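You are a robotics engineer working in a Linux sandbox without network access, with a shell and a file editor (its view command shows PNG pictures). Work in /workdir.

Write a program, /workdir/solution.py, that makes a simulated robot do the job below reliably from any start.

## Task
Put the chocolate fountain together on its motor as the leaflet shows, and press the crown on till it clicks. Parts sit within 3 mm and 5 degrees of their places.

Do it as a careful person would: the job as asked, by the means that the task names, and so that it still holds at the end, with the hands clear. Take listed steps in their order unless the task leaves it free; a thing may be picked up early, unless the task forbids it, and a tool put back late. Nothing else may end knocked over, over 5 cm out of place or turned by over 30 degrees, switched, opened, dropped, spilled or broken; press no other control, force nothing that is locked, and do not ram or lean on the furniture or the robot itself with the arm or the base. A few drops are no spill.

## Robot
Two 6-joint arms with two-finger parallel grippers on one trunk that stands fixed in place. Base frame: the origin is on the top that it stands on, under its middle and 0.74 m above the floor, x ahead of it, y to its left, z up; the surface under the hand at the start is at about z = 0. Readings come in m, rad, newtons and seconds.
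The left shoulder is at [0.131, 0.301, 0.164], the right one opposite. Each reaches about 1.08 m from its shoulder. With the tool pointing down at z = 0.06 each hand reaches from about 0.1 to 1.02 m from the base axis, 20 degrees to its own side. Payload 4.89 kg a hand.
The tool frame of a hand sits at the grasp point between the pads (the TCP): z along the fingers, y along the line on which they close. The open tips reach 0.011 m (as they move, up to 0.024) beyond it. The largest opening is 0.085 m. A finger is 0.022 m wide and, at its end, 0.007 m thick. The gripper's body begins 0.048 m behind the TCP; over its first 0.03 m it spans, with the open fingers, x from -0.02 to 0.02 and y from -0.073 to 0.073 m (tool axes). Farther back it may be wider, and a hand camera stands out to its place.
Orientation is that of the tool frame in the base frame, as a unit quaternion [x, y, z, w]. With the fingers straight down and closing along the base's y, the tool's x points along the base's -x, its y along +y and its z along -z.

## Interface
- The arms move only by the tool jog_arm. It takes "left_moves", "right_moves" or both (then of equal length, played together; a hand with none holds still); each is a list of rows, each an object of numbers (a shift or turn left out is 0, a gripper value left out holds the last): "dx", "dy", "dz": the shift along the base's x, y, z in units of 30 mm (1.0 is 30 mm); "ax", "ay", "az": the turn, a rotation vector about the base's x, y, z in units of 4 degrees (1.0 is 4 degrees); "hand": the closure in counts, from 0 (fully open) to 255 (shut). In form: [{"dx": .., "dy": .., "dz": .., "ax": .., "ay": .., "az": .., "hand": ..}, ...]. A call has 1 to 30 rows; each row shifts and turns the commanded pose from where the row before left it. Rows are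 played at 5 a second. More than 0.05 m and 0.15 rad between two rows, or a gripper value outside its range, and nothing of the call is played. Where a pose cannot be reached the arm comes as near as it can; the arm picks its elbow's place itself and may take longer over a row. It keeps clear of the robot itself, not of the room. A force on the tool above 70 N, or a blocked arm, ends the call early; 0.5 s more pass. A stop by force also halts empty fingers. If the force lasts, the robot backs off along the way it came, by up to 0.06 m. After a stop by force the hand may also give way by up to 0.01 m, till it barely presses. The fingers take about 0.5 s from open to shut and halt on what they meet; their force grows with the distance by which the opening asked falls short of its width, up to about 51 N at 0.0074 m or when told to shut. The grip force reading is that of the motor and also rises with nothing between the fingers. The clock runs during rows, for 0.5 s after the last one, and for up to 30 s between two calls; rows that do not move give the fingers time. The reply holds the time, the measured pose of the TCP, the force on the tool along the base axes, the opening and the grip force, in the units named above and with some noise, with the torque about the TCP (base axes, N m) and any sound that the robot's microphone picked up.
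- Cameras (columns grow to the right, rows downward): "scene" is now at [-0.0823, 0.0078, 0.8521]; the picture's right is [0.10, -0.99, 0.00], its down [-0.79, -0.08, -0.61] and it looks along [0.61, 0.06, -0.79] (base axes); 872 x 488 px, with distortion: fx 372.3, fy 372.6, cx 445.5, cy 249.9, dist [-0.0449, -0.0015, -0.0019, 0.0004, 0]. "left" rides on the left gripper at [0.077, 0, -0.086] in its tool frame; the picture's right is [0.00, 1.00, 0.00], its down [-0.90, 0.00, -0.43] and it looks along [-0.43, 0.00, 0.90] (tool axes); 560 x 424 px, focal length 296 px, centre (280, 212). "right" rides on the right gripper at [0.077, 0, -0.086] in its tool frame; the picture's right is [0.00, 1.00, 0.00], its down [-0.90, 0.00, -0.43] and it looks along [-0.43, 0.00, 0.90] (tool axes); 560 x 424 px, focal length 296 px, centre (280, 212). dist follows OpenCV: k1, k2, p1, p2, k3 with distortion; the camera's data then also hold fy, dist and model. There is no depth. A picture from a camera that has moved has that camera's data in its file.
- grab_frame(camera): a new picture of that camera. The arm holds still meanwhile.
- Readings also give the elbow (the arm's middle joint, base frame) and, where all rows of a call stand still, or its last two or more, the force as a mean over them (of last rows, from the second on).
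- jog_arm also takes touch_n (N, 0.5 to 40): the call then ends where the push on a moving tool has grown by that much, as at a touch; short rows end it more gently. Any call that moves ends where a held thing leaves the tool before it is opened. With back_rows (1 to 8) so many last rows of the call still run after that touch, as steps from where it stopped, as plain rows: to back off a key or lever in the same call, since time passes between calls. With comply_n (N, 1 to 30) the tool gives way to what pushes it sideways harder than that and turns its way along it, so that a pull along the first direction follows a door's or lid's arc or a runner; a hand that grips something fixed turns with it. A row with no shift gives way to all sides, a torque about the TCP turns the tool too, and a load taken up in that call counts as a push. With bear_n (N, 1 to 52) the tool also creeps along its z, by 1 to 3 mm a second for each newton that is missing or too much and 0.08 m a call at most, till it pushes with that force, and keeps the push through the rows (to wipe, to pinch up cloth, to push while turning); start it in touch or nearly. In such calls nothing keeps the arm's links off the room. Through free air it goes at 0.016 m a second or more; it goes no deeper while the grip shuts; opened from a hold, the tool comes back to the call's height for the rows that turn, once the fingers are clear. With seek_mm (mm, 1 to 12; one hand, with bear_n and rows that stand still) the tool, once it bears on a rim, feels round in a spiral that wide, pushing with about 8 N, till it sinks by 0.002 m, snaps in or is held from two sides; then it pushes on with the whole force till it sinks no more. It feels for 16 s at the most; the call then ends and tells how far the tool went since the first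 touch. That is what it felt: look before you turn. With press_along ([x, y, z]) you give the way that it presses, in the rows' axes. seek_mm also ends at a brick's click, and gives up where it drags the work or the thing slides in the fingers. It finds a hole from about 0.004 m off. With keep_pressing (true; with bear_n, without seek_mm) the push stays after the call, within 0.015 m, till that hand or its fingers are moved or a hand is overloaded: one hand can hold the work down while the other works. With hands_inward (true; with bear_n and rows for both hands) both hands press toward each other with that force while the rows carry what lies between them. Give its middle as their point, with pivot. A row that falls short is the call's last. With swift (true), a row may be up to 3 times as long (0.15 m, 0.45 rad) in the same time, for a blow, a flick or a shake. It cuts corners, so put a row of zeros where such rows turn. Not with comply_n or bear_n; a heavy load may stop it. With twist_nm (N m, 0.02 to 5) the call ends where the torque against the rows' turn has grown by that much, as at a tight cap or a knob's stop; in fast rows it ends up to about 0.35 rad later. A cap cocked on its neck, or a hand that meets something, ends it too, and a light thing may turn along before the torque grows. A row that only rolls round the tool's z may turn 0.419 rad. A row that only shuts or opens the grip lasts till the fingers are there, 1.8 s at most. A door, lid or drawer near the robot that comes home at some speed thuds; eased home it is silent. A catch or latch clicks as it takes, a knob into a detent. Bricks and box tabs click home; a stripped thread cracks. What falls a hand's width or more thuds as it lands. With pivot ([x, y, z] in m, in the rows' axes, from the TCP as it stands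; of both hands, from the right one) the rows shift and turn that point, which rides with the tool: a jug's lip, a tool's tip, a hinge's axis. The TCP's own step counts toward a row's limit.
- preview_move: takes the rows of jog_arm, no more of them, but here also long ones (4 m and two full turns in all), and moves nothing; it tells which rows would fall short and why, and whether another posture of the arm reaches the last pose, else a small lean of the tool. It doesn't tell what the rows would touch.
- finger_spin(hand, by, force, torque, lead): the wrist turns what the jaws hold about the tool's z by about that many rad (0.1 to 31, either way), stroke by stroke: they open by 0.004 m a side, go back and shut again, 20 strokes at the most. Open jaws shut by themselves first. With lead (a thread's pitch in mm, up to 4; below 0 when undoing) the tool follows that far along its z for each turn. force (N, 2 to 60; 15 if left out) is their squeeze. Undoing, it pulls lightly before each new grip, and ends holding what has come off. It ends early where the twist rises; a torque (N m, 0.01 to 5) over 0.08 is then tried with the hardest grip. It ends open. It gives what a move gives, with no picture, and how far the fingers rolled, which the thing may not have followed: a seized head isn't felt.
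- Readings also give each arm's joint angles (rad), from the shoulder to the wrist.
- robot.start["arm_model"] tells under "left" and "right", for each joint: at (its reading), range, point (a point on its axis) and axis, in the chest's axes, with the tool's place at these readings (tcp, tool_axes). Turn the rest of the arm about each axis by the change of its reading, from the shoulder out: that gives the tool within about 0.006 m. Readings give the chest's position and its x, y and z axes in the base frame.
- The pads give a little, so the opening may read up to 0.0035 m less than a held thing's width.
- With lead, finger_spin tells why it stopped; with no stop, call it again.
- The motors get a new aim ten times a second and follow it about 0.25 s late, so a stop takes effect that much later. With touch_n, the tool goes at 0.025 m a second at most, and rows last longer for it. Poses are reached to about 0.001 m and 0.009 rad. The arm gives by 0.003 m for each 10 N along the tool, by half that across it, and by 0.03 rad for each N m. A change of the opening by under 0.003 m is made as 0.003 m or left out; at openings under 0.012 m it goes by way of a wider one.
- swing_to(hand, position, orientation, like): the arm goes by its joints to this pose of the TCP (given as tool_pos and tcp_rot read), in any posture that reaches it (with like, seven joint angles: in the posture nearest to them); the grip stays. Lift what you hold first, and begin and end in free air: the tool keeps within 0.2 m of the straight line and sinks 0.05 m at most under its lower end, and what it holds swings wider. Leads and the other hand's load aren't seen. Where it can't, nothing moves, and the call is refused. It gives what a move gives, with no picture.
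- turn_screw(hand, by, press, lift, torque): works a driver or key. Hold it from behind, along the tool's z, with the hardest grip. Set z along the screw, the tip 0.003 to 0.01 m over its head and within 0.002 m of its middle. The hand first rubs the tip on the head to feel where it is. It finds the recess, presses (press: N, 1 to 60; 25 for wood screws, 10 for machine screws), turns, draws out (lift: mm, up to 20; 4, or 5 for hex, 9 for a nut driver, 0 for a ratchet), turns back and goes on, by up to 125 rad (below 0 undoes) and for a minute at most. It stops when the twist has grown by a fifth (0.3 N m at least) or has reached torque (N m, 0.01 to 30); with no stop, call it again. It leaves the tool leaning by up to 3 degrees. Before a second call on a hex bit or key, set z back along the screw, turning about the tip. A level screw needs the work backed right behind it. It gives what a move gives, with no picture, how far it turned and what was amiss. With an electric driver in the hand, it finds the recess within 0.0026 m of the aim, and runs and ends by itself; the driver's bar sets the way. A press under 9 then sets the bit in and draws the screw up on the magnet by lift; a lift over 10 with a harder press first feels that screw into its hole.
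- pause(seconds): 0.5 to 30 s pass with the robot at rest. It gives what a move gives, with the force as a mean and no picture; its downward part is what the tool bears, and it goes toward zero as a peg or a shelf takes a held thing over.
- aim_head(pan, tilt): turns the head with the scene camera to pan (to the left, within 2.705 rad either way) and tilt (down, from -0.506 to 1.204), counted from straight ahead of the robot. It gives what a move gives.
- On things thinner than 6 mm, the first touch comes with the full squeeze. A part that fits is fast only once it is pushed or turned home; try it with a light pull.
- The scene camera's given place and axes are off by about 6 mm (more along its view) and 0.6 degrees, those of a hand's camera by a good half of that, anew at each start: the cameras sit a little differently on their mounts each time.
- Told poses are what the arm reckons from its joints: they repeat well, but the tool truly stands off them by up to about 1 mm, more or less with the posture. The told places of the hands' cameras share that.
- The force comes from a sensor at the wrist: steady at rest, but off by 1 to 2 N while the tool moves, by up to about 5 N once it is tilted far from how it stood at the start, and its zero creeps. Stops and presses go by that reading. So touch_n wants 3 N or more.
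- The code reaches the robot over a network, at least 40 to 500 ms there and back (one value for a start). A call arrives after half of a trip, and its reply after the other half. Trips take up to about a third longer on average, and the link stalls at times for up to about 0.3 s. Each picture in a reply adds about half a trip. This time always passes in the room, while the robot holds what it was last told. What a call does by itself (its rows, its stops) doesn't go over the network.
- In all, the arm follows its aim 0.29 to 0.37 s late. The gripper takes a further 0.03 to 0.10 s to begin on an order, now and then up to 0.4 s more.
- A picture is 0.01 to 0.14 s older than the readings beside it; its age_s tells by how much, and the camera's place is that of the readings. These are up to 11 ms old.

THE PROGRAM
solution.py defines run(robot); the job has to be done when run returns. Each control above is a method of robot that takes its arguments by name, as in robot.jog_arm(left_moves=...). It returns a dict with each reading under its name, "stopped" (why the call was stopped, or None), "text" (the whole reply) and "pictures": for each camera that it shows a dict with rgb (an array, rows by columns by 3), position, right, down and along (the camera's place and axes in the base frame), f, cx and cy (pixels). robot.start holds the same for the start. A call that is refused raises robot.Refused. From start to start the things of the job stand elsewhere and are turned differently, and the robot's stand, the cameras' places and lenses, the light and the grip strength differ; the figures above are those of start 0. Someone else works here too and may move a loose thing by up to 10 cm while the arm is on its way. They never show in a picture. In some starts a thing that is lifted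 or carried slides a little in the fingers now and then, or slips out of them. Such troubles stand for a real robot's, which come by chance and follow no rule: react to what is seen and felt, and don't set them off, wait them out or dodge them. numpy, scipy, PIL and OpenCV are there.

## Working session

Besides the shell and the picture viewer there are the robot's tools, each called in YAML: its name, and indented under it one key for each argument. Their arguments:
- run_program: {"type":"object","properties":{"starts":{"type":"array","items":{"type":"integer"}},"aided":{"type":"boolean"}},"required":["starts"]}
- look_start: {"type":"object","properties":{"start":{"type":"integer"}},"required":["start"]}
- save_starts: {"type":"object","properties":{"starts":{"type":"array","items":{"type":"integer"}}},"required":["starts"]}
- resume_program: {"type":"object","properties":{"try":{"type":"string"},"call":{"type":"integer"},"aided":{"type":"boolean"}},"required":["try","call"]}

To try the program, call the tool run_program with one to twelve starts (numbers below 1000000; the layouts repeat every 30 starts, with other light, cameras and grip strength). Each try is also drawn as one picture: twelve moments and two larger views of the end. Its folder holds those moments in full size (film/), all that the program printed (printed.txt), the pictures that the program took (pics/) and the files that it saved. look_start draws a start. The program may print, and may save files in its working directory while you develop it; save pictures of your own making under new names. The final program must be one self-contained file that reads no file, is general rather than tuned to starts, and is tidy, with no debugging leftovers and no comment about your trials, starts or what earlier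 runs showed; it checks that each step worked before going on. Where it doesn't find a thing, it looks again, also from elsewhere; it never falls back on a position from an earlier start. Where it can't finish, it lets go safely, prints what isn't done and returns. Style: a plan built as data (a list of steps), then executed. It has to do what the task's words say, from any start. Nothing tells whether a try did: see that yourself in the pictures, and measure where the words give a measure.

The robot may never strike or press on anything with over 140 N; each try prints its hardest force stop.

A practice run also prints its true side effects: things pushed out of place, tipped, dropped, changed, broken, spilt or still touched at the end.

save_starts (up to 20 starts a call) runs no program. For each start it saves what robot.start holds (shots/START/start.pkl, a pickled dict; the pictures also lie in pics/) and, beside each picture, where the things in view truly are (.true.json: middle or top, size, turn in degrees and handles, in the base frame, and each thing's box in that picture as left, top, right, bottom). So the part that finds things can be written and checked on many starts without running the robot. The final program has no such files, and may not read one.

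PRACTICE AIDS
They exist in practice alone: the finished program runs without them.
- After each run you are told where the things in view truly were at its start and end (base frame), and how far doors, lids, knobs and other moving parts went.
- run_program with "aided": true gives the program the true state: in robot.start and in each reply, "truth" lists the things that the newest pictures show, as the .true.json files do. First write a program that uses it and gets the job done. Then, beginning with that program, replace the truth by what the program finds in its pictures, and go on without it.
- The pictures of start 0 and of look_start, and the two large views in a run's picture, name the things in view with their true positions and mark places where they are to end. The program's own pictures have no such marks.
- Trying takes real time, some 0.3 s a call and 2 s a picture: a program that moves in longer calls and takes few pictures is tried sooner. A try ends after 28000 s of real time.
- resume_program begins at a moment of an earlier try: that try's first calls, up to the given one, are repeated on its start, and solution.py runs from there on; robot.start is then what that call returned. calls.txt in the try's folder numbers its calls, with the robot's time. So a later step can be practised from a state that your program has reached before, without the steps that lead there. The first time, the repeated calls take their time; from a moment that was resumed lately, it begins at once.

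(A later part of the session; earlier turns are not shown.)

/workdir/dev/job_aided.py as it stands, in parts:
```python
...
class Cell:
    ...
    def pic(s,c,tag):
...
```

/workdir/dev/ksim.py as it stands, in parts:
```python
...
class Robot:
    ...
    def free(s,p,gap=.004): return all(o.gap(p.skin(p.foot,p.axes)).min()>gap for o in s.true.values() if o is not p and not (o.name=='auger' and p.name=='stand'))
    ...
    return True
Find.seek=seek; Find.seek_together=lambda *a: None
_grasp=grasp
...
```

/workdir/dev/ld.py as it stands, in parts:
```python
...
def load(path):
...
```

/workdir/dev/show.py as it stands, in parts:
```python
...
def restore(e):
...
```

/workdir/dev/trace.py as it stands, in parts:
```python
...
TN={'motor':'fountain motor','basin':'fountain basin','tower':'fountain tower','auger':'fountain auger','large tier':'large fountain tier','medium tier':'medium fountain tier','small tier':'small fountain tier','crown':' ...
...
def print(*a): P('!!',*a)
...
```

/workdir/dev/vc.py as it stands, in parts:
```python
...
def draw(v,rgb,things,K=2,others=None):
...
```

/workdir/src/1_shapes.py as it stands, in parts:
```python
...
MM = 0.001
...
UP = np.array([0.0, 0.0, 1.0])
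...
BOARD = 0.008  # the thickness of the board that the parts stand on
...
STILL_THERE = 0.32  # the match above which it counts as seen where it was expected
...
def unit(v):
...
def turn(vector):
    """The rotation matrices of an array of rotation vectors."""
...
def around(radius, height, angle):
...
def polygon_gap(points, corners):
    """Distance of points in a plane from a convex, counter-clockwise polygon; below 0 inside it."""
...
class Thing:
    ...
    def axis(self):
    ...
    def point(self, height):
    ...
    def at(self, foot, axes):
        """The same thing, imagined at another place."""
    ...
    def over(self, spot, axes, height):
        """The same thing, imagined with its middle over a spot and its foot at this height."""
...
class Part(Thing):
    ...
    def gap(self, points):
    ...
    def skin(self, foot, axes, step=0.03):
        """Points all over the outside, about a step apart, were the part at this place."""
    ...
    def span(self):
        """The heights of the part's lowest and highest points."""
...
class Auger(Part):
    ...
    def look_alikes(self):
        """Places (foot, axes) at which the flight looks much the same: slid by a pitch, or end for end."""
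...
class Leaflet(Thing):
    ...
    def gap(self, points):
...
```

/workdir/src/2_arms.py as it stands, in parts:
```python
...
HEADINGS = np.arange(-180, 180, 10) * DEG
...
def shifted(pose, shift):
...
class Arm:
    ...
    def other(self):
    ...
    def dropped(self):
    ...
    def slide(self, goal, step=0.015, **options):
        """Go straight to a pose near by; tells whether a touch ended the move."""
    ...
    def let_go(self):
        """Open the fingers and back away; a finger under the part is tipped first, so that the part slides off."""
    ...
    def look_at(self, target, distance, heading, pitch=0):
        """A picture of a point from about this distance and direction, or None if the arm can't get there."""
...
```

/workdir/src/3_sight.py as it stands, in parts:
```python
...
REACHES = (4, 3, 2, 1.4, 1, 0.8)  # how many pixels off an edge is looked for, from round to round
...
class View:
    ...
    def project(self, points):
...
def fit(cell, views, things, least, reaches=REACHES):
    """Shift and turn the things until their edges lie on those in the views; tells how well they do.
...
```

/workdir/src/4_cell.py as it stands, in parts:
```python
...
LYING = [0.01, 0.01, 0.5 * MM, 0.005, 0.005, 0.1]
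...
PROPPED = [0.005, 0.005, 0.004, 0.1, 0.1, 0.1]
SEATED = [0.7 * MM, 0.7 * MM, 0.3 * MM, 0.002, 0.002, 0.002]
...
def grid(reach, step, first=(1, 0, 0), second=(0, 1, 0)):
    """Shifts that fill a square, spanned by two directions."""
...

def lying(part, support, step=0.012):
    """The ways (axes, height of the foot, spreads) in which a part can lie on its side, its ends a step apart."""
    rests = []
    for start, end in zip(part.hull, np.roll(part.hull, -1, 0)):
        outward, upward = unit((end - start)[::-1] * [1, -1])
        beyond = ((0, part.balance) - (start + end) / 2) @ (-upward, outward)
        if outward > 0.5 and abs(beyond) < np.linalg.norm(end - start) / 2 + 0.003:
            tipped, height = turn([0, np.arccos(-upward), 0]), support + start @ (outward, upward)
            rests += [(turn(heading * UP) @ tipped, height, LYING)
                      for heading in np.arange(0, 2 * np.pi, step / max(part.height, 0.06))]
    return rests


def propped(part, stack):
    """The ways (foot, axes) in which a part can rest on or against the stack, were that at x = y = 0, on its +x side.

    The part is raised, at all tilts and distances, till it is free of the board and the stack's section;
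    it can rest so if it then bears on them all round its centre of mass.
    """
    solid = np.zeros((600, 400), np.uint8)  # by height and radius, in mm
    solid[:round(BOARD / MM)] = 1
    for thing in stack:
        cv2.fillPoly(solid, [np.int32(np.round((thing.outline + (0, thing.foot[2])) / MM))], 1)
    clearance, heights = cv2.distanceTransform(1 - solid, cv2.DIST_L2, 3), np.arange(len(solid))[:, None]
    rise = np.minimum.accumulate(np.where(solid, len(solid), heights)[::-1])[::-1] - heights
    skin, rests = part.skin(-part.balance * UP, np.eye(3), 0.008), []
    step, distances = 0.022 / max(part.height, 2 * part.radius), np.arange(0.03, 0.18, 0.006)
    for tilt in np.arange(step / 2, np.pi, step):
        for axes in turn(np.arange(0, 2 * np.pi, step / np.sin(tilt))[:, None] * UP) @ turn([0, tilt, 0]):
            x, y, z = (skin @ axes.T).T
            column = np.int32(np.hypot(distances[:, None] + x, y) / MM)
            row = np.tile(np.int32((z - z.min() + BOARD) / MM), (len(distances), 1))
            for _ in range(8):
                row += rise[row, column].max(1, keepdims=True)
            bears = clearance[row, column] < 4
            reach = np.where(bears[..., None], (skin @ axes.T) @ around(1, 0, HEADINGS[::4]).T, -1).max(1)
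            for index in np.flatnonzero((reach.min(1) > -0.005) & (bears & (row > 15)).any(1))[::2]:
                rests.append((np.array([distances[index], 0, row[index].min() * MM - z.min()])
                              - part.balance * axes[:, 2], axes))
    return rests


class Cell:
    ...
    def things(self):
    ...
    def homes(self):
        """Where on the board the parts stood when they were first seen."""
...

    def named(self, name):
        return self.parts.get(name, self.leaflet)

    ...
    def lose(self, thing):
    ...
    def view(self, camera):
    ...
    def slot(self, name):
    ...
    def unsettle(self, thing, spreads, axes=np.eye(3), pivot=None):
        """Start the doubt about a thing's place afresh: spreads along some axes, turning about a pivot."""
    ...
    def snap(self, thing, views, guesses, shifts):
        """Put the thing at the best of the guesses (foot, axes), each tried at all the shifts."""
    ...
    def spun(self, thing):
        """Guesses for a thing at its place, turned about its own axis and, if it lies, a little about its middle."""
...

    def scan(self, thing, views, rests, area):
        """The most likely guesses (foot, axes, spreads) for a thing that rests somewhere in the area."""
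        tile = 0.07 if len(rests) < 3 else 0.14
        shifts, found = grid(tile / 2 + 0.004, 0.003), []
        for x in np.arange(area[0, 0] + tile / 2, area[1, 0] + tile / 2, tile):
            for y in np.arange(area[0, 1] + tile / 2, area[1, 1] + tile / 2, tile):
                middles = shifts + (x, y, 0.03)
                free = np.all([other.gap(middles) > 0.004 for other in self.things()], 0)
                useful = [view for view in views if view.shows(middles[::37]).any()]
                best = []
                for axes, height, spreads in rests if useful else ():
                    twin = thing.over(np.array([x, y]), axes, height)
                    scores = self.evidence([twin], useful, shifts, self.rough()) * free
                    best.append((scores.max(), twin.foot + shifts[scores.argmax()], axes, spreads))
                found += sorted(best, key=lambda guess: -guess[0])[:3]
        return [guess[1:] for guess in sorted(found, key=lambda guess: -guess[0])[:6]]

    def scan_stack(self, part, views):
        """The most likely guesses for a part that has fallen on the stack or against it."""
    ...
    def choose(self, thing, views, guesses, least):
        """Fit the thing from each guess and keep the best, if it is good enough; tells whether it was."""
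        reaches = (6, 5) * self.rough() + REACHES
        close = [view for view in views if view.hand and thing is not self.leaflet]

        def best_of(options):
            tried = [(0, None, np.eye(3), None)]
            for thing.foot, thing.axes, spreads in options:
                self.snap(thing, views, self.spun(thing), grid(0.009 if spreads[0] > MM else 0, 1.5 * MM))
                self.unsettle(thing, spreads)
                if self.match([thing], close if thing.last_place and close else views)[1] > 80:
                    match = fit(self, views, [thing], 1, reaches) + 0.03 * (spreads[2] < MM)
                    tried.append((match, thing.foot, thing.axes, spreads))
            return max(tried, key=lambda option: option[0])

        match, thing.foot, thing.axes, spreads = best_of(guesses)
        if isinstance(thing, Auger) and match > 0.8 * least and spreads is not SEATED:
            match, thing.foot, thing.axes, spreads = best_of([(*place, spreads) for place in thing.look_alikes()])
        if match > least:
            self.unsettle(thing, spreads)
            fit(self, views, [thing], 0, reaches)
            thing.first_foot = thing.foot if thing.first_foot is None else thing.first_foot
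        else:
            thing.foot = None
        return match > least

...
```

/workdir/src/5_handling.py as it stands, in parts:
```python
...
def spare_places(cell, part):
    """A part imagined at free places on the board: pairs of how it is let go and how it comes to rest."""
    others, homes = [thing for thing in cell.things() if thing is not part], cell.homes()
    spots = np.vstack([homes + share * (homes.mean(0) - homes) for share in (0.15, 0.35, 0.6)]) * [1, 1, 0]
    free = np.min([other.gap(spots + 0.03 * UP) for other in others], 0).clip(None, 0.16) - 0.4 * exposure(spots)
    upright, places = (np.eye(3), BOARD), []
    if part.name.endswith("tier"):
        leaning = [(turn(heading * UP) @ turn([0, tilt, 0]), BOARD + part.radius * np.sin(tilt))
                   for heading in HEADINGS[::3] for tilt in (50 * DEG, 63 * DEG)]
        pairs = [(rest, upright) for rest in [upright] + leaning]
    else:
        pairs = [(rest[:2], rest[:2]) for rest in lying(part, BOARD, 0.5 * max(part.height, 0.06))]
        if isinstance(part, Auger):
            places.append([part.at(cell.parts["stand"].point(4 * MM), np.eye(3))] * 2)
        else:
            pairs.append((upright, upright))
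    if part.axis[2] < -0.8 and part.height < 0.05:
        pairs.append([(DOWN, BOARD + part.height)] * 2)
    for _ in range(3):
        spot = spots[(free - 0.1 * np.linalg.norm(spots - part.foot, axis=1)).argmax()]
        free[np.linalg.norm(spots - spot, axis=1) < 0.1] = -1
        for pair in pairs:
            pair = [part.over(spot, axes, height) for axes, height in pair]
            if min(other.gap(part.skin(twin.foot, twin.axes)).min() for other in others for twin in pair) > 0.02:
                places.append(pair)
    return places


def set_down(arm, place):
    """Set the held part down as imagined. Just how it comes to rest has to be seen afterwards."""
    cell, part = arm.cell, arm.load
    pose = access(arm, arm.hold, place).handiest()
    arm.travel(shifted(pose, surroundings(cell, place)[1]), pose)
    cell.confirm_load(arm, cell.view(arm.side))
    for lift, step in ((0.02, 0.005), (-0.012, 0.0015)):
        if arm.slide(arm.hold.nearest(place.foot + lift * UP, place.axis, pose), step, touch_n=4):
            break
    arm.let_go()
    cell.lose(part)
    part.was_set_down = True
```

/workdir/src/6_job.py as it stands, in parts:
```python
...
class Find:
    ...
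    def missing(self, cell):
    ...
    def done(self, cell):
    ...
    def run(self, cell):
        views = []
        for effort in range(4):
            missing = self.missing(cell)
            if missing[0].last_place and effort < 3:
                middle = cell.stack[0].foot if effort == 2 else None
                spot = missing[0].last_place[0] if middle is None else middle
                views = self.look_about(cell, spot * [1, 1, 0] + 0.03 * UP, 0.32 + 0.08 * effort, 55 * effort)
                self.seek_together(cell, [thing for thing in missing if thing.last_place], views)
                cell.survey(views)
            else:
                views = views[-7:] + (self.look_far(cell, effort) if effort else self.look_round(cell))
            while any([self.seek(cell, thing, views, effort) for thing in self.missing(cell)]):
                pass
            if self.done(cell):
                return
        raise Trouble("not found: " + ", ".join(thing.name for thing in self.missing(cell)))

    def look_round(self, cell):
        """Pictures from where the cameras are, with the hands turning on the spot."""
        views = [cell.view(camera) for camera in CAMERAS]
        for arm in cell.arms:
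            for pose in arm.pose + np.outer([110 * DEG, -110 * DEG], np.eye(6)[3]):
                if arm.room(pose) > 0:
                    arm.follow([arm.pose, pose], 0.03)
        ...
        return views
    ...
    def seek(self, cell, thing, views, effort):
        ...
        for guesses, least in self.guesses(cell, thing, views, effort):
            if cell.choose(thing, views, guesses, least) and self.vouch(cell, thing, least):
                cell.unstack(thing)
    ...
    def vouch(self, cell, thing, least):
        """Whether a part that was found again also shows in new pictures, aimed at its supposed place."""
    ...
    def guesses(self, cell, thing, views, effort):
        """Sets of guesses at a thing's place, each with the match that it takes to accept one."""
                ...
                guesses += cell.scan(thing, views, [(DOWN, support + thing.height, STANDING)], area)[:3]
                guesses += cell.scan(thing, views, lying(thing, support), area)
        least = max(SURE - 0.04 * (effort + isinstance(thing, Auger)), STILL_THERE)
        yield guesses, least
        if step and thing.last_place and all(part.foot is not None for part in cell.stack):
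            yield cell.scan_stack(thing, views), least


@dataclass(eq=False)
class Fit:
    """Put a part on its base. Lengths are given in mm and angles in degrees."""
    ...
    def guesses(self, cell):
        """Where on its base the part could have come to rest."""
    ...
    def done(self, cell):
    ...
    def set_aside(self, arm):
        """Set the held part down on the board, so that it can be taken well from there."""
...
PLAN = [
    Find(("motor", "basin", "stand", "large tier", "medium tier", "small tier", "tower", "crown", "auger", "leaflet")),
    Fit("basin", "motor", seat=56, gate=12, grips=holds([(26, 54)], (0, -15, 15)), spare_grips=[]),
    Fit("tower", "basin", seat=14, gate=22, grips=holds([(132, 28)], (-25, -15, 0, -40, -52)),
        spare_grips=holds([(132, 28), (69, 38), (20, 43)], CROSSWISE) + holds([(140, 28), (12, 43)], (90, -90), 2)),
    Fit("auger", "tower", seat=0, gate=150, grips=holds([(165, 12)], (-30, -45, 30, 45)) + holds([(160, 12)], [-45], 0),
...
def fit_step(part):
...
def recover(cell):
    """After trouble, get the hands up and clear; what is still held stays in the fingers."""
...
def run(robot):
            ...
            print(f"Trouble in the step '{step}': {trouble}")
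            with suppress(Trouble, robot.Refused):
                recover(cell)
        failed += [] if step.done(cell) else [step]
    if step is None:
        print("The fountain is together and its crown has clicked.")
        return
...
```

View /tmp/a.png

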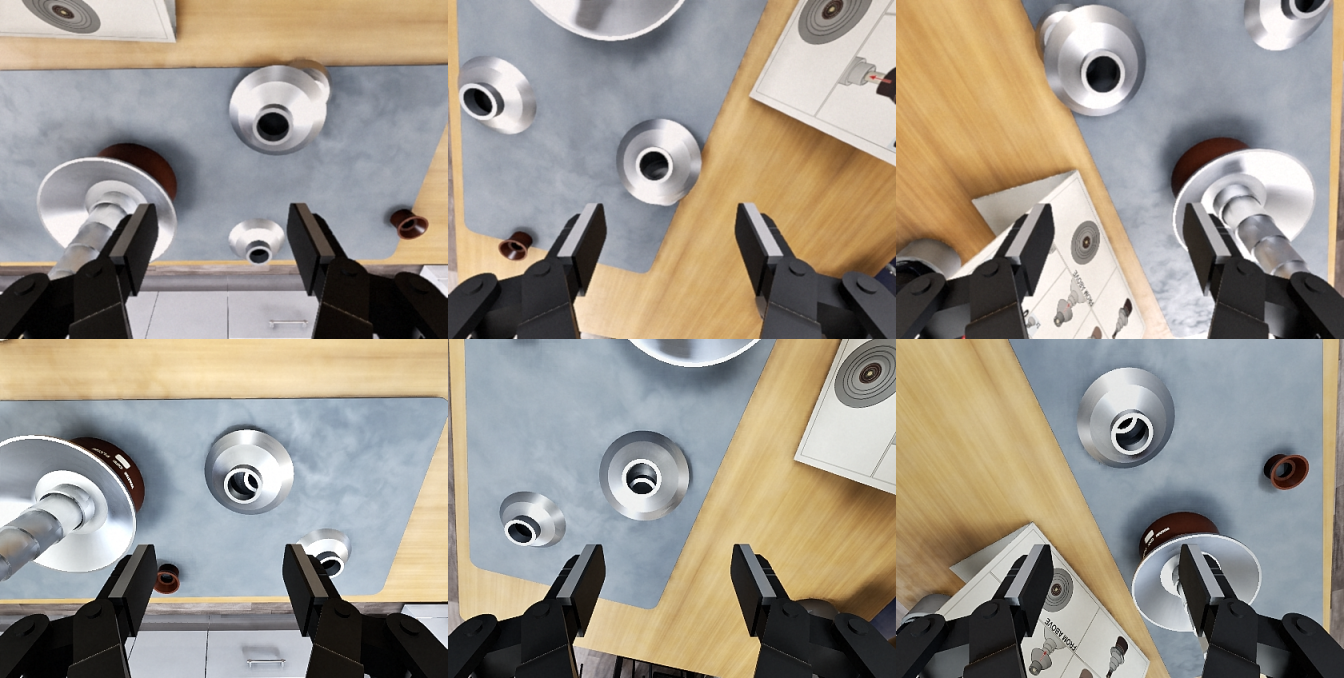

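```bash
cd /workdir; python - <<'E'
p='src/4_cell.py'; s=open(p).read()
a=s.index("def lying("); b=s.index("def propped(")
s=s[:a]+'''def lying(part, first, second, step=0.012):
    """The ways (axes, height of the foot, spreads) in which a part lies on its side, its ends on two supports."""
    rests = []
    for start, end in zip(part.hull, np.roll(part.hull, -1, 0)):
        (outward, upward), length = unit((end - start)[::-1] * [1, -1]), np.linalg.norm(end - start)
        beyond = ((0, part.balance) - (start + end) / 2) @ (-upward, outward)
        if outward > 0.5 and abs(beyond) < length / 2 + 0.003:
            tilt = np.arccos(-upward) + np.arctan2(first - second, length)
            height, spreads = first + start @ (np.sin(tilt), -np.cos(tilt)), LYING if first == second else PROPPED
            rests += [(turn(heading * UP) @ turn([0, tilt, 0]), height, spreads)
                      for heading in np.arange(0, 2 * np.pi, step / max(part.height, 0.06))]
    return rests


def attitudes(part):
    """Axes for a part at all tilts, to all sides."""
    step = 0.022 / max(part.height, 2 * part.radius)
    return np.concatenate([turn(np.arange(0, 2 * np.pi, step / np.sin(tilt))[:, None] * UP) @ turn([0, tilt, 0])
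                           for tilt in np.arange(step / 2, np.pi, step)])


def leaning(part, support):
    """The ways in which a part can stand on a support and lean on something else."""
    return [(axes, support - part.at(np.zeros(3), axes).span()[0], PROPPED) for axes in attitudes(part)]


'''+s[b:]
a=s.index("    skin, rests = part.skin(-part.balance"); b=s.index("    return rests\n\n\nclass Cell")
s=s[:a]+'''    skin, distances, rests = part.skin(-part.balance * UP, np.eye(3), 0.008), np.arange(0.03, 0.18, 0.006), []
    for axes in attitudes(part):
        x, y, z = (skin @ axes.T).T
        column = np.int32(np.hypot(distances[:, None] + x, y) / MM)
        row = np.tile(np.int32((z - z.min() + BOARD) / MM), (len(distances), 1))
        for _ in range(8):
            row += rise[row, column].max(1, keepdims=True)
        bears = clearance[row, column] < 4
        reach = np.where(bears[..., None], (skin @ axes.T) @ around(1, 0, HEADINGS[::4]).T, -1).max(1)
        for index in np.flatnonzero((reach.min(1) > -0.005) & (bears & (row > 15)).any(1))[::2]:
            middle = np.array([distances[index], 0, row[index].min() * MM - z.min()])
            rests.append((middle - part.balance * axes[:, 2], axes))
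'''+s[b:]
s=s.replace('''    def scan(self, thing, views, rests, area):
        """The most likely guesses (foot, axes, spreads) for a thing that rests somewhere in the area."""
''','''    def scan(self, thing, views, rests, area, beside=None):
        """The most likely guesses (foot, axes, spreads) for a thing that rests in the area, beside the others."""
''')
s=s.replace("for other in self.things()], 0)\n                useful","for other in beside or self.things()], 0)\n                useful")
a=s.index("        def best_of(options):"); b=s.index("        if match > least:\n            self.unsettle(thing, spreads)")
s=s[:a]+'''        def ranked(options):
            """(merit, match, foot, axes, spreads), the best first; plain rests and long outlines are favoured."""
            tried = [(0, 0, None, np.eye(3), None)]
            for thing.foot, thing.axes, spreads in options:
                self.snap(thing, views, self.spun(thing), grid(0.009 if spreads[0] > MM else 0, 1.5 * MM))
                self.unsettle(thing, spreads)
                if (count := self.match([thing], close if thing.last_place and close else views)[1]) > 80:
                    match = fit(self, views, [thing], 1, reaches) + 0.03 * (spreads[2] < MM)
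                    tried.append((match - count ** -0.5, match, thing.foot, thing.axes, spreads))
            return sorted(tried, key=lambda option: -option[0])

        best = [option[2:] for option in ranked(guesses)[:3] if option[1]]
        if thing.last_place and thing is not self.leaflet:
            best += [(foot, axes, PROPPED) for foot, axes, _ in best]
        _, match, thing.foot, thing.axes, spreads = ranked(best)[0]
        if isinstance(thing, Auger) and match > 0.8 * least and spreads is not SEATED:
            _, match, thing.foot, thing.axes, spreads = ranked([(*place, spreads) for place in thing.look_alikes()])[0]
'''+s[b:]
open(p,'w').write(s)

p='src/5_handling.py'; s=open(p).read()
s=s.replace("lying(part, BOARD, 0.5 * max","lying(part, BOARD, BOARD, 0.5 * max")
s=s.replace("        leaning = [(turn(heading","        tipped = [(turn(heading").replace("                   for heading in HEADINGS[::3] for tilt in (50","                  for heading in HEADINGS[::3] for tilt in (50").replace("[upright] + leaning]","[upright] + tipped]")
s=s.replace('''    for _ in range(3):
        spot = spots[(free - 0.1 * np.linalg.norm(spots - part.foot, axis=1)).argmax()]
        free[np.linalg.norm(spots - spot, axis=1) < 0.1] = -1
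        for pair in pairs:
            pair = [part.over(spot, axes, height) for axes, height in pair]
            if min(other.gap(part.skin(twin.foot, twin.axes)).min() for other in others for twin in pair) > 0.02:
                places.append(pair)
''','''    for number in range(4):
        spot = spots[(free - 0.1 * np.linalg.norm(spots - part.foot, axis=1)).argmax()]
        free[np.linalg.norm(spots - spot, axis=1) < 0.1] = -1
        spot, margin = (spot, 0.02) if number < 3 else (part.first_foot, 0.005)
        for pair in pairs if number < 3 or not places else ():
            pair = [part.over(spot, axes, height) for axes, height in pair]
            if min(other.gap(part.skin(twin.foot, twin.axes)).min() for other in others for twin in pair) > margin:
                places.append(pair)
''')
open(p,'w').write(s)

p='src/6_job.py'; s=open(p).read()
s=s.replace('''                pass
            if self.done(cell):
                return
''','''                pass
            if effort:
                self.postpone(cell)
            if self.done(cell):
                return self.calibrate(cell)
''')
s=s.replace('''    def look_round(self, cell):''','''    def postpone(self, cell):
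        """A part may lie hidden under another one: until its turn comes, it is taken to be where it was."""
        later = ["stand"] + [step.name for step in PLAN if isinstance(step, Fit) and not step.done(cell)][1:]
        if all(thing.last_place and thing.name in later for thing in self.missing(cell)):
            for thing in self.missing(cell):
                thing.foot, thing.axes = thing.last_place

    def calibrate(self, cell):
        """A hand's camera that has seen too little to tell how it sits gets a closer look at the motor."""
        for distance in (0.45, 0.33):
            for arm in cell.arms:
                if not arm.load and cell.doubt.diagonal()[cell.slot(arm.side)[2]] > (0.7 * MM) ** 2:
                    if view := arm.look_at(cell.stack[0].foot, distance, 0):
                        fit(cell, [view], cell.things(), STILL_THERE, (6, 5) + REACHES)

    def look_round(self, cell):''')
s=s.replace('''                guesses += cell.scan(thing, views, lying(thing, support), area)
''','''                for other_end in (BOARD, 0)[:1 + effort]:
                    guesses += cell.scan(thing, views, lying(thing, support, other_end), area)
''')
s=s.replace('''        if step and thing.last_place and all(part.foot is not None for part in cell.stack):
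            yield cell.scan_stack(thing, views), least
''','''        if step and thing.last_place and all(part.foot is not None for part in cell.stack):
            yield cell.scan_stack(thing, views), least
            if effort < 2:
                near = thing.last_place[0][:2] + np.array([[-0.14], [0.14]]) * (1 + effort / 2)
                yield cell.scan(thing, views[:3], leaning(thing, BOARD), near, cell.stack), least
''')
open(p,'w').write(s)
E
cd dev; cat > t36.py <<'E'
"""t36.py run first_view effort name : the search for a lost part on logged pictures"""
from show import *
def test(r,i,effort,name):
    L=load(f'/workdir/runs/{r}/log.pkl'); c=restore(L[i+3]); t=c.all[name]; V=[c.view(e) for e in L[i:i+4]]
    j=max(j for j in range(i) if name in L[j]['places'] and not L[j]['tag'].startswith('find')); t.last_place=L[j]['places'][name]; t.foot=None; t.first_foot=np.zeros(3)
    inj=[l for l in open(f'/workdir/runs/{r}/trace.txt') if 'INJECT '+name in l and float(l.split()[0])<L[i]['state']['time_s']]
    if inj and float(inj[-1].split()[0])>L[j]['state']['time_s']-1: t.last_place=(np.array(inj[-1].split('[')[1].split(']')[0].split(),float)/1e3,np.eye(3))
    T=L[i+3]['T'][TN[name]]; t0=time.process_time(); print(r,i,effort,name,'last',t.last_place[0],'true',T['centre'],T['tilt'])
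    for k,(g,least) in enumerate(PLAN[0].guesses(c,t,V,effort)):
        near=[n for n,(f,a,_) in enumerate(g) if np.linalg.norm(f+a[:,2]*t.height/2-T['centre'])<.015]
        ok=c.choose(t,V,g,least); e=(t.point(t.height/2)-T['centre'])*1e3 if ok else None
        print('   set',k,len(g),'near',near,ok and ('%.2f/%d'%c.match([t],V),e,'%.1f'%np.degrees(np.arccos(t.axis[2]))),'cpu %.0f'%(time.process_time()-t0),flush=True)
        if ok and np.abs(e).max()<5: break
        t.foot=None
for a in sys.argv[1:]:
    r,i,e,n=a.split(','); test('027_start'+r,int(i),int(e),n)
E
(python t36.py "200,130,0,small tier" "200,138,1,small tier" "203,86,0,large tier" > /tmp/o1 2>&1 &) ; python t36.py 204,47,0,tower 202,46,0,tower 202,19,0,tower "205,85,0,large tier"; sleep 20; cat /tmp/o1
```

```text
027_start204 47 0 tower last [ 0.49 -0.29  0.03] true [0.359, 0.06, 0.026] 100
   set 0 22 near [] False cpu 5
   set 1 12 near [] False cpu 51
   set 2 6 near [] False cpu 57
027_start202 46 0 tower last [ 0.51 -0.1   0.03] true [0.501, -0.181, 0.028] 95
   set 0 22 near [0, 16, 17, 18, 19, 20, 21] ('0.49/476', array([-0.22, -0.1 , -4.85]), '92.2') cpu 15
027_start202 19 0 tower last [ 0.47 -0.06  0.01] true [0.501, -0.181, 0.028] 95
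   set 0 22 near [16, 17, 18] False cpu 13
   set 1 12 near [] False cpu 52
   set 2 6 near [0, 2] False cpu 88
027_start205 85 0 large tier last [0.44 0.2  0.18] true [0.464, 0.211, 0.041] 15
   set 0 22 near [] False cpu 6
   set 1 12 near [] False cpu 50
   set 2 6 near [0, 1, 2, 3, 4] ('0.79/1199', array([-0.33,  1.07, -0.08]), '15.0') cpu 86
027_start200 130 0 small tier last [0.46 0.08 0.29] true [0.348, 0.256, 0.032] 110
   set 0 22 near [] False cpu 5
   set 1 12 near [] False cpu 31
   set 2 6 near [] False cpu 40
027_start200 138 1 small tier last [0.46 0.08 0.29] true [0.348, 0.256, 0.032] 110
   set 0 49 near [10, 14, 17, 22, 24, 35, 37, 38, 44, 45] ('0.57/472', array([ 1.3 ,  1.57, -1.04]), '109.7') cpu 37
027_start203 86 0 large tier last [0.44 0.16 0.24] true [0.43, 0.202, 0.044] 18
   set 0 22 near [16, 18, 19, 20, 21] False cpu 6
   set 1 12 near [] ('0.52/242', array([ 155.05, -245.07,   99.53]), '127.3') cpu 46
   set 2 6 near [0, 1, 2, 3, 4] ('0.69/1212', array([ 1.78, -1.38,  1.05]), '18.2') cpu 76
```

```bash
cd /workdir/dev; cat > t37.py <<'E'
from show import *
L=load('/workdir/runs/027_start202/log.pkl'); ims=[]
for i in (46,47,48,50,51,52):
    e=L[i]; c=restore(L[53]); t=c.all['tower']; T=e['T'][TN['tower']]; v=c.view(e)
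    if i==46: print(T,t.axis)
    h=np.arctan2(t.axis[1],t.axis[0]); ax,z,_=[r for r in lying(t,BOARD,BOARD) if r[0][2,2]<-.03][0]; ax=turn(UP*h)@ax
    tw=t.over(np.array(T['centre']),ax,z); t.foot,t.axes=tw.foot,tw.axes; c.unsettle(t,LYING); fit(c,[v],[t],1)
    im=draw(v,pic(e)['rgb'],[t],3,c.things()); raw=cv2.resize(pic(e)['rgb'],None,fx=3,fy=3,interpolation=cv2.INTER_CUBIC); q=np.int32(v.project(t.point(.075))*3).clip(220,[560*3-220,424*3-220]); print(i,c.match([t],[v]))
    ims.append(np.vstack([cv2.resize(x[q[1]-220:q[1]+220,q[0]-220:q[0]+220],(280,280),interpolation=cv2.INTER_AREA) for x in (im,raw)]))
cv2.imwrite('/tmp/a.png',np.hstack(ims)[...,::-1])
E
python t37.py
```

```text
{'name': 'fountain tower', 'centre': [0.501, -0.181, 0.028], 'size': [0.043, 0.043, 0.15], 'yaw': -8.0, 'tilt': 95, 'foot_top_z': [-0.004, 0.06]} [-0.11 -0.99 -0.04]
46 (np.float64(0.40262420740305094), 159)
47 (np.float64(0.41170841463747637), 102)
48 (np.float64(0.32844892393759473), 145)
50 (np.float64(0.31662705125331253), 147)
51 (np.float64(0.41026347967005894), 153)
52 (np.float64(0.3844861747348975), 143)
```

View /tmp/a.png

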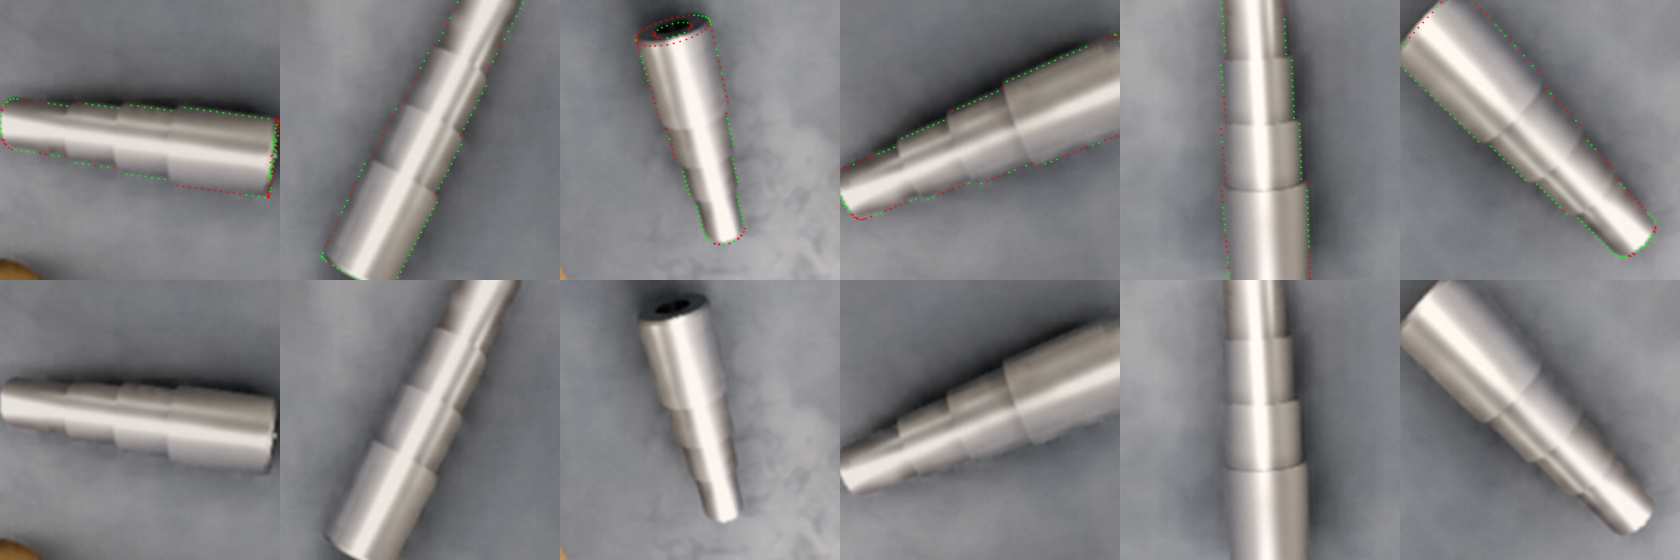

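```bash
cd /workdir; python - <<'E'
p='src/4_cell.py'; s=open(p).read()
s=s.replace('''    def named(self, name):''','''    def sunk(self, part):
        """Whether a part that is looked for again would, at its supposed place, be sunk into the board."""
        if part is self.leaflet or not part.last_place or part.span()[0] > BOARD - 3 * MM:
            return False
        corners = cv2.convexHull(np.float32(self.homes()[:, :2]))[:, 0]
        return polygon_gap(part.point(part.height / 2)[:2], corners) < 0

    def named(self, name):''')
s=s.replace("                    match = fit(self, views, [thing], 1, reaches) + 0.03 * (spreads[2] < MM)\n","                    match = fit(self, views, [thing], 1, reaches) + 0.03 * (spreads[2] < MM) - 0.15 * self.sunk(thing)\n")
open(p,'w').write(s)
p='src/6_job.py'; s=open(p).read()
s=s.replace("self.vouch(cell, thing, least):","self.vouch(cell, thing, max(least - 0.05, STILL_THERE)):")
s=s.replace('''    with suppress(Trouble, robot.Refused):
        for arm in cell.arms:
            if arm.load:
                fit_step(arm.load).set_aside(arm)
        recover(cell)''','''    for arm in cell.arms:
        for release in (lambda: fit_step(arm.load).set_aside(arm), lambda: set_down_here(arm)):
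            with suppress(Trouble, robot.Refused):
                if arm.load:
                    release()
    with suppress(Trouble, robot.Refused):
        recover(cell)''')
open(p,'w').write(s)
p='src/5_handling.py'; s=open(p).read()
s=s.replace('''    arm.let_go()
    cell.lose(part)
    part.was_set_down = True
''','''    arm.let_go()
    cell.lose(part)
    part.was_set_down = True


def set_down_here(arm):
    """The last resort: lower the held part onto whatever is under it and let go."""
    if not arm.dropped():
        arm.slide(shifted(arm.pose, -arm.load.span()[0] * UP), 0.003, touch_n=4)
    arm.let_go()
''')
open(p,'w').write(s)
E
grep -n "STOP\|slipped" runs/027_start204/trace.txt; sed -n '/^ *[0-9]* jog/p' runs/027_start204/calls.txt | head -2; awk '$0~/35[0-9]\./' runs/027_start204/calls.txt | cut -c1-200 | head -8
cd dev; sed -i 's/^def test(r,i,effort,name):/def test(r,i,effort,name,at=None):/; s/^    T=L\[i+3\]/    if at: t.last_place=(np.array(at,float),np.eye(3))\n    T=L[i+3]/; s/r,i,e,n=a.split(.,.); test(.027_start.+r,int(i),int(e),n)/r,i,e,n,*at=a.split(","); test("027_start"+r if len(r)<5 else r,int(i),int(e),n,at)/' t36.py
(python t36.py 204,47,0,tower,0.4,0.05,0.03 > /tmp/o1 2>&1 &) ; python t36.py 202,46,0,tower 202,19,0,tower 202,27,1,tower; cat /tmp/o1
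```

```text
28:   83 !! Trouble in the step 'put the basin on the motor': the basin slipped out of the fingers
53:  197 !! Trouble in the step 'put the tower on the basin': the tower slipped out of the fingers
63:  354   STOP stopped in row 22 (left hand): the held thing left the tool; the commanded pose is now the measured 
64:  354 !! Trouble in the step 'put the tower on the basin': the tower slipped out of the fingers
131 354.1 s jog_arm
132 355.6 s jog_arm
133 357.8 s jog_arm
027_start202 46 0 tower last [ 0.51 -0.1   0.03] true [0.501, -0.181, 0.028] 95
   set 0 22 near [0, 16, 17, 18, 19, 20, 21] ('0.49/476', array([-0.22, -0.1 , -4.85]), '92.2') cpu 17
027_start202 19 0 tower last [ 0.47 -0.06  0.01] true [0.501, -0.181, 0.028] 95
   set 0 22 near [16, 17, 18] False cpu 15
   set 1 12 near [] False cpu 55
   set 2 6 near [0, 2] False cpu 94
027_start202 27 1 tower last [ 0.47 -0.06  0.01] true [0.501, -0.181, 0.028] 95
   set 0 49 near [17, 20, 22, 26, 27, 40, 41, 42, 43, 44, 46] ('0.47/269', array([-1.76, -1.67, -5.32]), '91.8') cpu 127
   set 1 12 near [] False cpu 169
   set 2 6 near [] False cpu 233
027_start204 47 0 tower last [0.4  0.05 0.03] true [0.359, 0.06, 0.026] 100
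   set 0 22 near [16, 17, 19] ('0.46/504', array([-1.34, -0.33, -1.63]), '96.5') cpu 22<string>:77: RuntimeWarning: invalid value encountered in divide
```

```bash
cd /workdir/dev; python - <<'E'
s=open('t36.py').read()
s=s.replace("t.first_foot=np.zeros(3)\n","\n    for n,(f,a) in next(e for e in L if 'basin' in e['tag'])['places'].items(): c.all[n].first_foot=f\n")
s=s.replace("        if ok and np.abs(e).max()<5: break","        if ok and np.abs(e).max()<15:\n            if 'V' in os.environ:\n                W=[c.view(x) for x in L[i+4:i+8]]; print('   vouch %.2f'%fit(c,W,[t],0),(t.point(t.height/2)-T['centre'])*1e3,np.degrees(np.arccos(t.axis[2])))\n            break")
open('t36.py','w').write(s)
E
export V=1; (python t36.py 204,47,0,tower,0.4,0.05,0.03 204,76,0,tower,0.4,0.05,0.03 204,36,1,tower > /tmp/o1 2>&1 &) ; python t36.py 202,46,0,tower 202,19,0,tower 202,27,1,tower; cat /tmp/o1
```

```text
027_start202 46 0 tower last [ 0.51 -0.1   0.03] true [0.501, -0.181, 0.028] 95
   set 0 22 near [0, 16, 17, 18, 19, 20, 21] False cpu 17
   set 1 12 near [] False cpu 76
   set 2 6 near [2, 3, 4, 5] False cpu 120
027_start202 19 0 tower last [ 0.47 -0.06  0.01] true [0.501, -0.181, 0.028] 95
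   set 0 22 near [16, 17, 18] False cpu 15
   set 1 12 near [] False cpu 56
   set 2 6 near [0, 2] False cpu 98
027_start202 27 1 tower last [ 0.47 -0.06  0.01] true [0.501, -0.181, 0.028] 95
   set 0 49 near [17, 20, 22, 26, 27, 40, 41, 42, 43, 44, 46] ('0.48/269', array([-1.56, -1.22, -4.29]), '92.0') cpu 145
   vouch 0.44 [-0.53 -0.07 -2.76] 92.39865073948283
027_start204 47 0 tower last [0.4  0.05 0.03] true [0.359, 0.06, 0.026] 100
   set 0 22 near [16, 17, 19] ('0.46/504', array([-1.34, -0.33, -1.63]), '96.5') cpu 22
   vouch 0.47 [-1.02 -0.24 -2.28] 96.9783894184379
027_start204 76 0 tower last [0.4  0.05 0.03] true [0.359, 0.06, 0.026] 100
   set 0 22 near [16, 17, 18, 21] ('0.48/510', array([-1.1 , -0.28, -0.97]), '96.6') cpu 22
   vouch 0.46 [-0.96 -0.02 -2.28] 96.95528037093531
027_start204 36 1 tower last [ 0.57 -0.12  0.13] true [0.414, -0.282, 0.028] 95
   set 0 49 near [17, 19, 20, 22, 23, 24, 37, 39, 42, 43, 44, 45] ('0.46/317', array([-0.31,  0.35, -0.34]), '94.5') cpu 156
   vouch 0.54 [-0.48  0.07 -1.79] 94.90935650588355
```

```bash
cd /workdir; python - <<'E'
p='src/6_job.py'; s=open(p).read()
old='''                yield cell.scan(thing, views[:3], leaning(thing, BOARD), near, cell.stack), least
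'''
assert old in s
if 'least - 0.08' not in s:
    s=s.replace(old,old+'''            yield guesses, max(least - 0.08, STILL_THERE)
''')
open(p,'w').write(s)
E
cd dev; export V=1; (python ksim.py 0 0 29 > /tmp/o1 2>&1 &) ; python t36.py 202,46,0,tower 202,19,0,tower; sed -n 1,135p ../src/6_job.py | grep -n "" | sed -n 15,60p | cut -d: -f2-; cat /tmp/o1
```

```text
027_start202 46 0 tower last [ 0.51 -0.1   0.03] true [0.501, -0.181, 0.028] 95
   set 0 22 near [0, 16, 17, 18, 19, 20, 21] False cpu 16
   set 1 12 near [] False cpu 74
   set 2 6 near [2, 3, 4, 5] False cpu 121
   set 3 22 near [0, 16, 17, 18, 19, 20, 21] False cpu 124
027_start202 19 0 tower last [ 0.47 -0.06  0.01] true [0.501, -0.181, 0.028] 95
   set 0 22 near [16, 17, 18] False cpu 17
   set 1 12 near [] False cpu 63
   set 2 6 near [0, 2] False cpu 103
   set 3 22 near [16, 17, 18] False cpu 107

    def done(self, cell):
        return not self.missing(cell)

    def run(self, cell):
        views = []
        for effort in range(4):
            missing = self.missing(cell)
            if missing[0].last_place and effort < 3:
                middle = cell.stack[0].foot if effort == 2 else None
                spot = missing[0].last_place[0] if middle is None else middle
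                views = self.look_about(cell, spot * [1, 1, 0] + 0.03 * UP, 0.32 + 0.08 * effort, 55 * effort)
                self.seek_together(cell, [thing for thing in missing if thing.last_place], views)
                cell.survey(views)
            else:
                views = views[-7:] + (self.look_far(cell, effort) if effort else self.look_round(cell))
            while any([self.seek(cell, thing, views, effort) for thing in self.missing(cell)]):
                pass
            if effort:
                self.postpone(cell)
            if self.done(cell):
                return self.calibrate(cell)
        raise Trouble("not found: " + ", ".join(thing.name for thing in self.missing(cell)))

    def postpone(self, cell):
        """A part may lie hidden under another one: until its turn comes, it is taken to be where it was."""
        later = ["stand"] + [step.name for step in PLAN if isinstance(step, Fit) and not step.done(cell)][1:]
        if all(thing.last_place and thing.name in later for thing in self.missing(cell)):
            for thing in self.missing(cell):
                thing.foot, thing.axes = thing.last_place

    def calibrate(self, cell):
        """A hand's camera that has seen too little to tell how it sits gets a closer look at the motor."""
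        for distance in (0.45, 0.33):
            for arm in cell.arms:
                if not arm.load and cell.doubt.diagonal()[cell.slot(arm.side)[2]] > (0.7 * MM) ** 2:
                    if view := arm.look_at(cell.stack[0].foot, distance, 0):
                        fit(cell, [view], cell.things(), STILL_THERE, (6, 5) + REACHES)

    def look_round(self, cell):
        """Pictures from where the cameras are, with the hands turning on the spot."""
        views = [cell.view(camera) for camera in CAMERAS]
        for arm in cell.arms:
            for pose in arm.pose + np.outer([110 * DEG, -110 * DEG], np.eye(6)[3]):
                if arm.room(pose) > 0:
                    arm.follow([arm.pose, pose], 0.03)
0 FAIL 32s cpu 0 1 ["'object' object has no attribute 'wobble'\n"] []
1 FAIL 32s cpu 0 1 ["'object' object has no attribute 'wobble'\n"] []
2 FAIL 32s cpu 0 1 ["'object' object has no attribute 'wobble'\n"] []
3 FAIL 33s cpu 4 1 ["'object' object has no attribute 'wobble'\n"] []
4 FAIL 32s cpu 0 1 ["'object' object has no attribute 'wobble'\n"] []
5 FAIL 32s cpu 0 1 ["'object' object has no attribute 'wobble'\n"] []
6 FAIL 32s cpu 0 1 ["'object' object has no attribute 'wobble'\n"] []
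7 FAIL 32s cpu 0 1 ["'object' object has no attribute 'wobble'\n"] []
8 FAIL 32s cpu 0 1 ["'object' object has no attribute 'wobble'\n"] []
9 FAIL 32s cpu 0 1 ["'object' object has no attribute 'wobble'\n"] []
10 FAIL 32s cpu 0 1 ["'object' object has no attribute 'wobble'\n"] []
11 FAIL 32s cpu 0 1 ["'object' object has no attribute 'wobble'\n"] []
12 FAIL 32s cpu 0 1 ["'object' object has no attribute 'wobble'\n"] []
13 FAIL 32s cpu 0 1 ["'object' object has no attribute 'wobble'\n"] []
14 FAIL 32s cpu 0 1 ["'object' object has no attribute 'wobble'\n"] []
15 FAIL 32s cpu 0 1 ["'object' object has no attribute 'wobble'\n"] []
16 FAIL 32s cpu 0 1 ["'object' object has no attribute 'wobble'\n"] []
17 FAIL 32s cpu 0 1 ["'object' object has no attribute 'wobble'\n"] []
18 FAIL 32s cpu 0 1 ["'object' object has no attribute 'wobble'\n"] []
19 FAIL 32s cpu 0 1 ["'object' object has no attribute 'wobble'\n"] []
20 FAIL 32s cpu 0 1 ["'object' object has no attribute 'wobble'\n"] []
21 FAIL 32s cpu 0 1 ["'object' object has no attribute 'wobble'\n"] []
22 FAIL 32s cpu 0 1 ["'object' object has no attribute 'wobble'\n"] []
23 FAIL 32s cpu 0 1 ["'object' object has no attribute 'wobble'\n"] []
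24 FAIL 32s cpu 0 1 ["'object' object has no attribute 'wobble'\n"] []
25 FAIL 32s cpu 0 1 ["'object' object has no attribute 'wobble'\n"] []
26 FAIL 32s cpu 0 1 ["'object' object has no attribute 'wobble'\n"] []
27 FAIL 32s cpu 0 1 ["'object' object has no attribute 'wobble'\n"] []
28 FAIL 32s cpu 0 1 ["'object' object has no attribute 'wobble'\n"] []
29 FAIL 32s cpu 0 1 ["'object' object has no attribute 'wobble'\n"] []
failed 30 of 30 {}
```

```bash
cd /workdir/dev; sed -i 's/^Find.seek=seek; /Find.calibrate=lambda *a: None; Find.seek=seek; /' ksim.py; (python ksim.py 0 0 29 > /tmp/o1 2>&1 &); cat > t38.py <<'E'
from show import *
L=load('/workdir/runs/027_start202/log.pkl')
for i in (19,23,46,50):
    c=restore(L[53]); t=c.all['tower']; T=L[53]['T'][TN['tower']]; V=[c.view(e) for e in L[i:i+4]]; h=np.arctan2(t.axis[1],t.axis[0])
    ax,z,_=[r for r in lying(t,BOARD,BOARD) if r[0][2,2]<-.03][0]; ax=turn(UP*h)@ax; tw=t.over(np.array(T['centre']),ax,z)
    for sp in (LYING,PROPPED):
        t.foot,t.axes=tw.foot,tw.axes; c.unsettle(t,sp); m=fit(c,V,[t],0)
        print(i,[v.camera[0] for v in V],'%.2f'%m,[ '%.2f/%d'%c.match([t],[v]) for v in V],(t.point(.075)-T['centre'])*1e3,np.degrees(np.arccos(t.axis[2])).round(1))
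print(L[53]['mounts'], c.match([c.all['motor']],V))
E
python t38.py
```

```text
19 ['r', 'r', 'r', 's'] 0.43 ['0.40/92', '0.46/129', '0.41/114', '0.28/68'] [-0.02  0.7  -0.39] 94.4
19 ['r', 'r', 'r', 's'] 0.45 ['0.40/91', '0.47/128', '0.43/113', '0.33/68'] [ 0.1  -0.28 -4.21] 92.5
23 ['r', 'r', 'r', 's'] 0.46 ['0.51/146', '0.43/152', '0.45/143', '0.29/68'] [-0.16  0.3  -0.47] 94.5
23 ['r', 'r', 'r', 's'] 0.46 ['0.51/146', '0.43/152', '0.45/143', '0.30/68'] [-0.2   0.28 -1.21] 94.1
46 ['r', 'r', 'r', 's'] 0.46 ['0.48/159', '0.44/103', '0.45/145', '0.30/68'] [ 0.01  0.57 -0.59] 94.4
46 ['r', 'r', 'r', 's'] 0.49 ['0.52/159', '0.43/105', '0.49/146', '0.36/68'] [-0.16  0.03 -4.02] 92.5
50 ['r', 'r', 'r', 's'] 0.47 ['0.49/147', '0.44/152', '0.47/143', '0.32/68'] [-0.17  0.5  -0.69] 94.6
50 ['r', 'r', 'r', 's'] 0.47 ['0.49/147', '0.44/152', '0.47/143', '0.32/68'] [-0.2   0.5  -1.42] 94.1
{'left': array([-0.  ,  0.  ,  0.01,  0.  ,  0.  ,  0.  ]), 'right': array([-0.  ,  0.  , -0.01,  0.  ,  0.  , -0.  ]), 'scene': array([-0.  ,  0.01,  0.01,  0.  ,  0.  , -0.  ])} (np.float64(0.3697011275054723), 274)
```

```bash
cd /workdir/dev; cat > t39.py <<'E'
from show import *
L=load('/workdir/runs/027_start202/log.pkl')
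for i in (19,46):
    c=restore(L[i+3]); t=c.all['tower']; T=L[53]['T'][TN['tower']]; V=[c.view(e) for e in L[i:i+4]]; t.foot=None
    R=lying(t,BOARD,BOARD); print(sorted(set(round(np.degrees(np.arccos(r[0][2,2])),1) for r in R)),t.balance)
    G=c.scan(t,V,R,np.array(T['centre'][:2])+np.array([[-.1],[.18]]))
    for f,a,sp in G:
        t.foot,t.axes=f,a; e0=(t.point(.075)-T['centre'])*1e3; c.snap(t,V,c.spun(t),grid(.009,1.5*MM)); e1=(t.point(.075)-T['centre'])*1e3; c.unsettle(t,sp); m=fit(c,V,[t],1)
        print(i,e0,e1,t.axis,'%.2f'%m)
E
python t39.py; cat /tmp/o1
```

```text
[np.float64(90.0), np.float64(94.5)] 0.05457221150893821
19 [-6.   -0.   -0.23] [-6.    1.5  -0.23] [-0.1  -0.99 -0.08] 0.37
19 [-9.   0.   1.5] [-7.5  0.   1.5] [-0.1 -1.   0. ] 0.37
19 [-3.   -0.   -0.23] [-6.    1.5  -0.23] [-0.1  -0.99 -0.08] 0.37
19 [205.  -72.    1.5] [208.  -69.    1.5] [-0.07 -1.    0.  ] 0.29
19 [181.   -21.    -0.23] [179.5  -19.5   -0.23] [-0.48 -0.87 -0.08] 0.14
19 [175.  -18.    1.5] [176.5 -24.    1.5] [-0.48 -0.88  0.  ] 0.14
[np.float64(90.0), np.float64(94.5)] 0.05457221150893821
46 [-6.  -0.   1.5] [-6.  -0.   1.5] [-0.13 -0.99  0.  ] 0.32
46 [-9.   -0.   -0.23] [-6.   -0.   -0.23] [-0.12 -0.99 -0.08] 0.33
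46 [-9.   0.   1.5] [-6.  -0.   1.5] [-0.12 -0.99  0.  ] 0.32
46 [217.  140.    1.5] [214.  141.5   1.5] [-0.  1.  0.] 0.25
46 [247.  149.    1.5] [253.  153.5   1.5] [ 0.44 -0.9   0.  ] 0.15
46 [ 65.   -63.    -0.23] [ 62.   -64.5   -0.23] [ 0.98 -0.17 -0.08] 0.20
```

```bash
cd /workdir; python - <<'E'
p='src/4_cell.py'; s=open(p).read()
s=s.replace("        def ranked(options):","        def ranked(options, play=0.009):")
s=s.replace("grid(0.009 if spreads[0] > MM else 0, 1.5 * MM))","grid(play * (spreads[0] > MM), 1.5 * MM))")
old=s[s.index("        best = [option[2:] for option in ranked(guesses)"):s.index("        if isinstance(thing, Auger) and match > 0.8")]
s=s.replace(old,'''        best = ranked(guesses)
        if thing.last_place and thing is not self.leaflet:  # a gleam along a lying part can pass for its side
            best = ranked([(foot + aside * MM * unit(np.cross(axes[:, 2], UP)), axes, spreads)
                           for _, match, foot, axes, own in best[:3] if match
                           for spreads in (own, PROPPED) for aside in (0, -3, 3, -6, 6)], 0)
        _, match, thing.foot, thing.axes, spreads = best[0]
''')
open(p,'w').write(s)
E
cd dev; export V=1; python t36.py 202,46,0,tower 202,19,0,tower 204,47,0,tower,0.4,0.05,0.03 "200,138,1,small tier"; cat /tmp/o1
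```

```text
027_start202 46 0 tower last [ 0.51 -0.1   0.03] true [0.501, -0.181, 0.028] 95
   set 0 22 near [0, 16, 17, 18, 19, 20, 21] ('0.49/477', array([-0.17,  0.02, -4.15]), '92.5') cpu 21
   vouch 0.45 [-0.18  0.25 -3.15] 92.90344080314391
027_start202 19 0 tower last [ 0.47 -0.06  0.01] true [0.501, -0.181, 0.028] 95
   set 0 22 near [16, 17, 18] False cpu 17
   set 1 12 near [] False cpu 67
   set 2 6 near [0, 2] False cpu 114
   set 3 22 near [16, 17, 18] False cpu 120
027_start204 47 0 tower last [0.4  0.05 0.03] true [0.359, 0.06, 0.026] 100
   set 0 22 near [16, 17, 19] ('0.43/512', array([-1.21, -0.77,  1.04]), '94.9') cpu 25
   vouch 0.43 [-1.08 -0.34  0.32] 95.05647530553924
027_start200 138 1 small tier last [0.46 0.08 0.29] true [0.348, 0.256, 0.032] 110
   set 0 49 near [10, 14, 17, 22, 24, 35, 37, 38, 44, 45] ('0.57/472', array([ 1.36,  1.63, -1.  ]), '109.7') cpu 47
   vouch 0.55 [ 1.31  1.83 -1.29] 109.73385937206973
```

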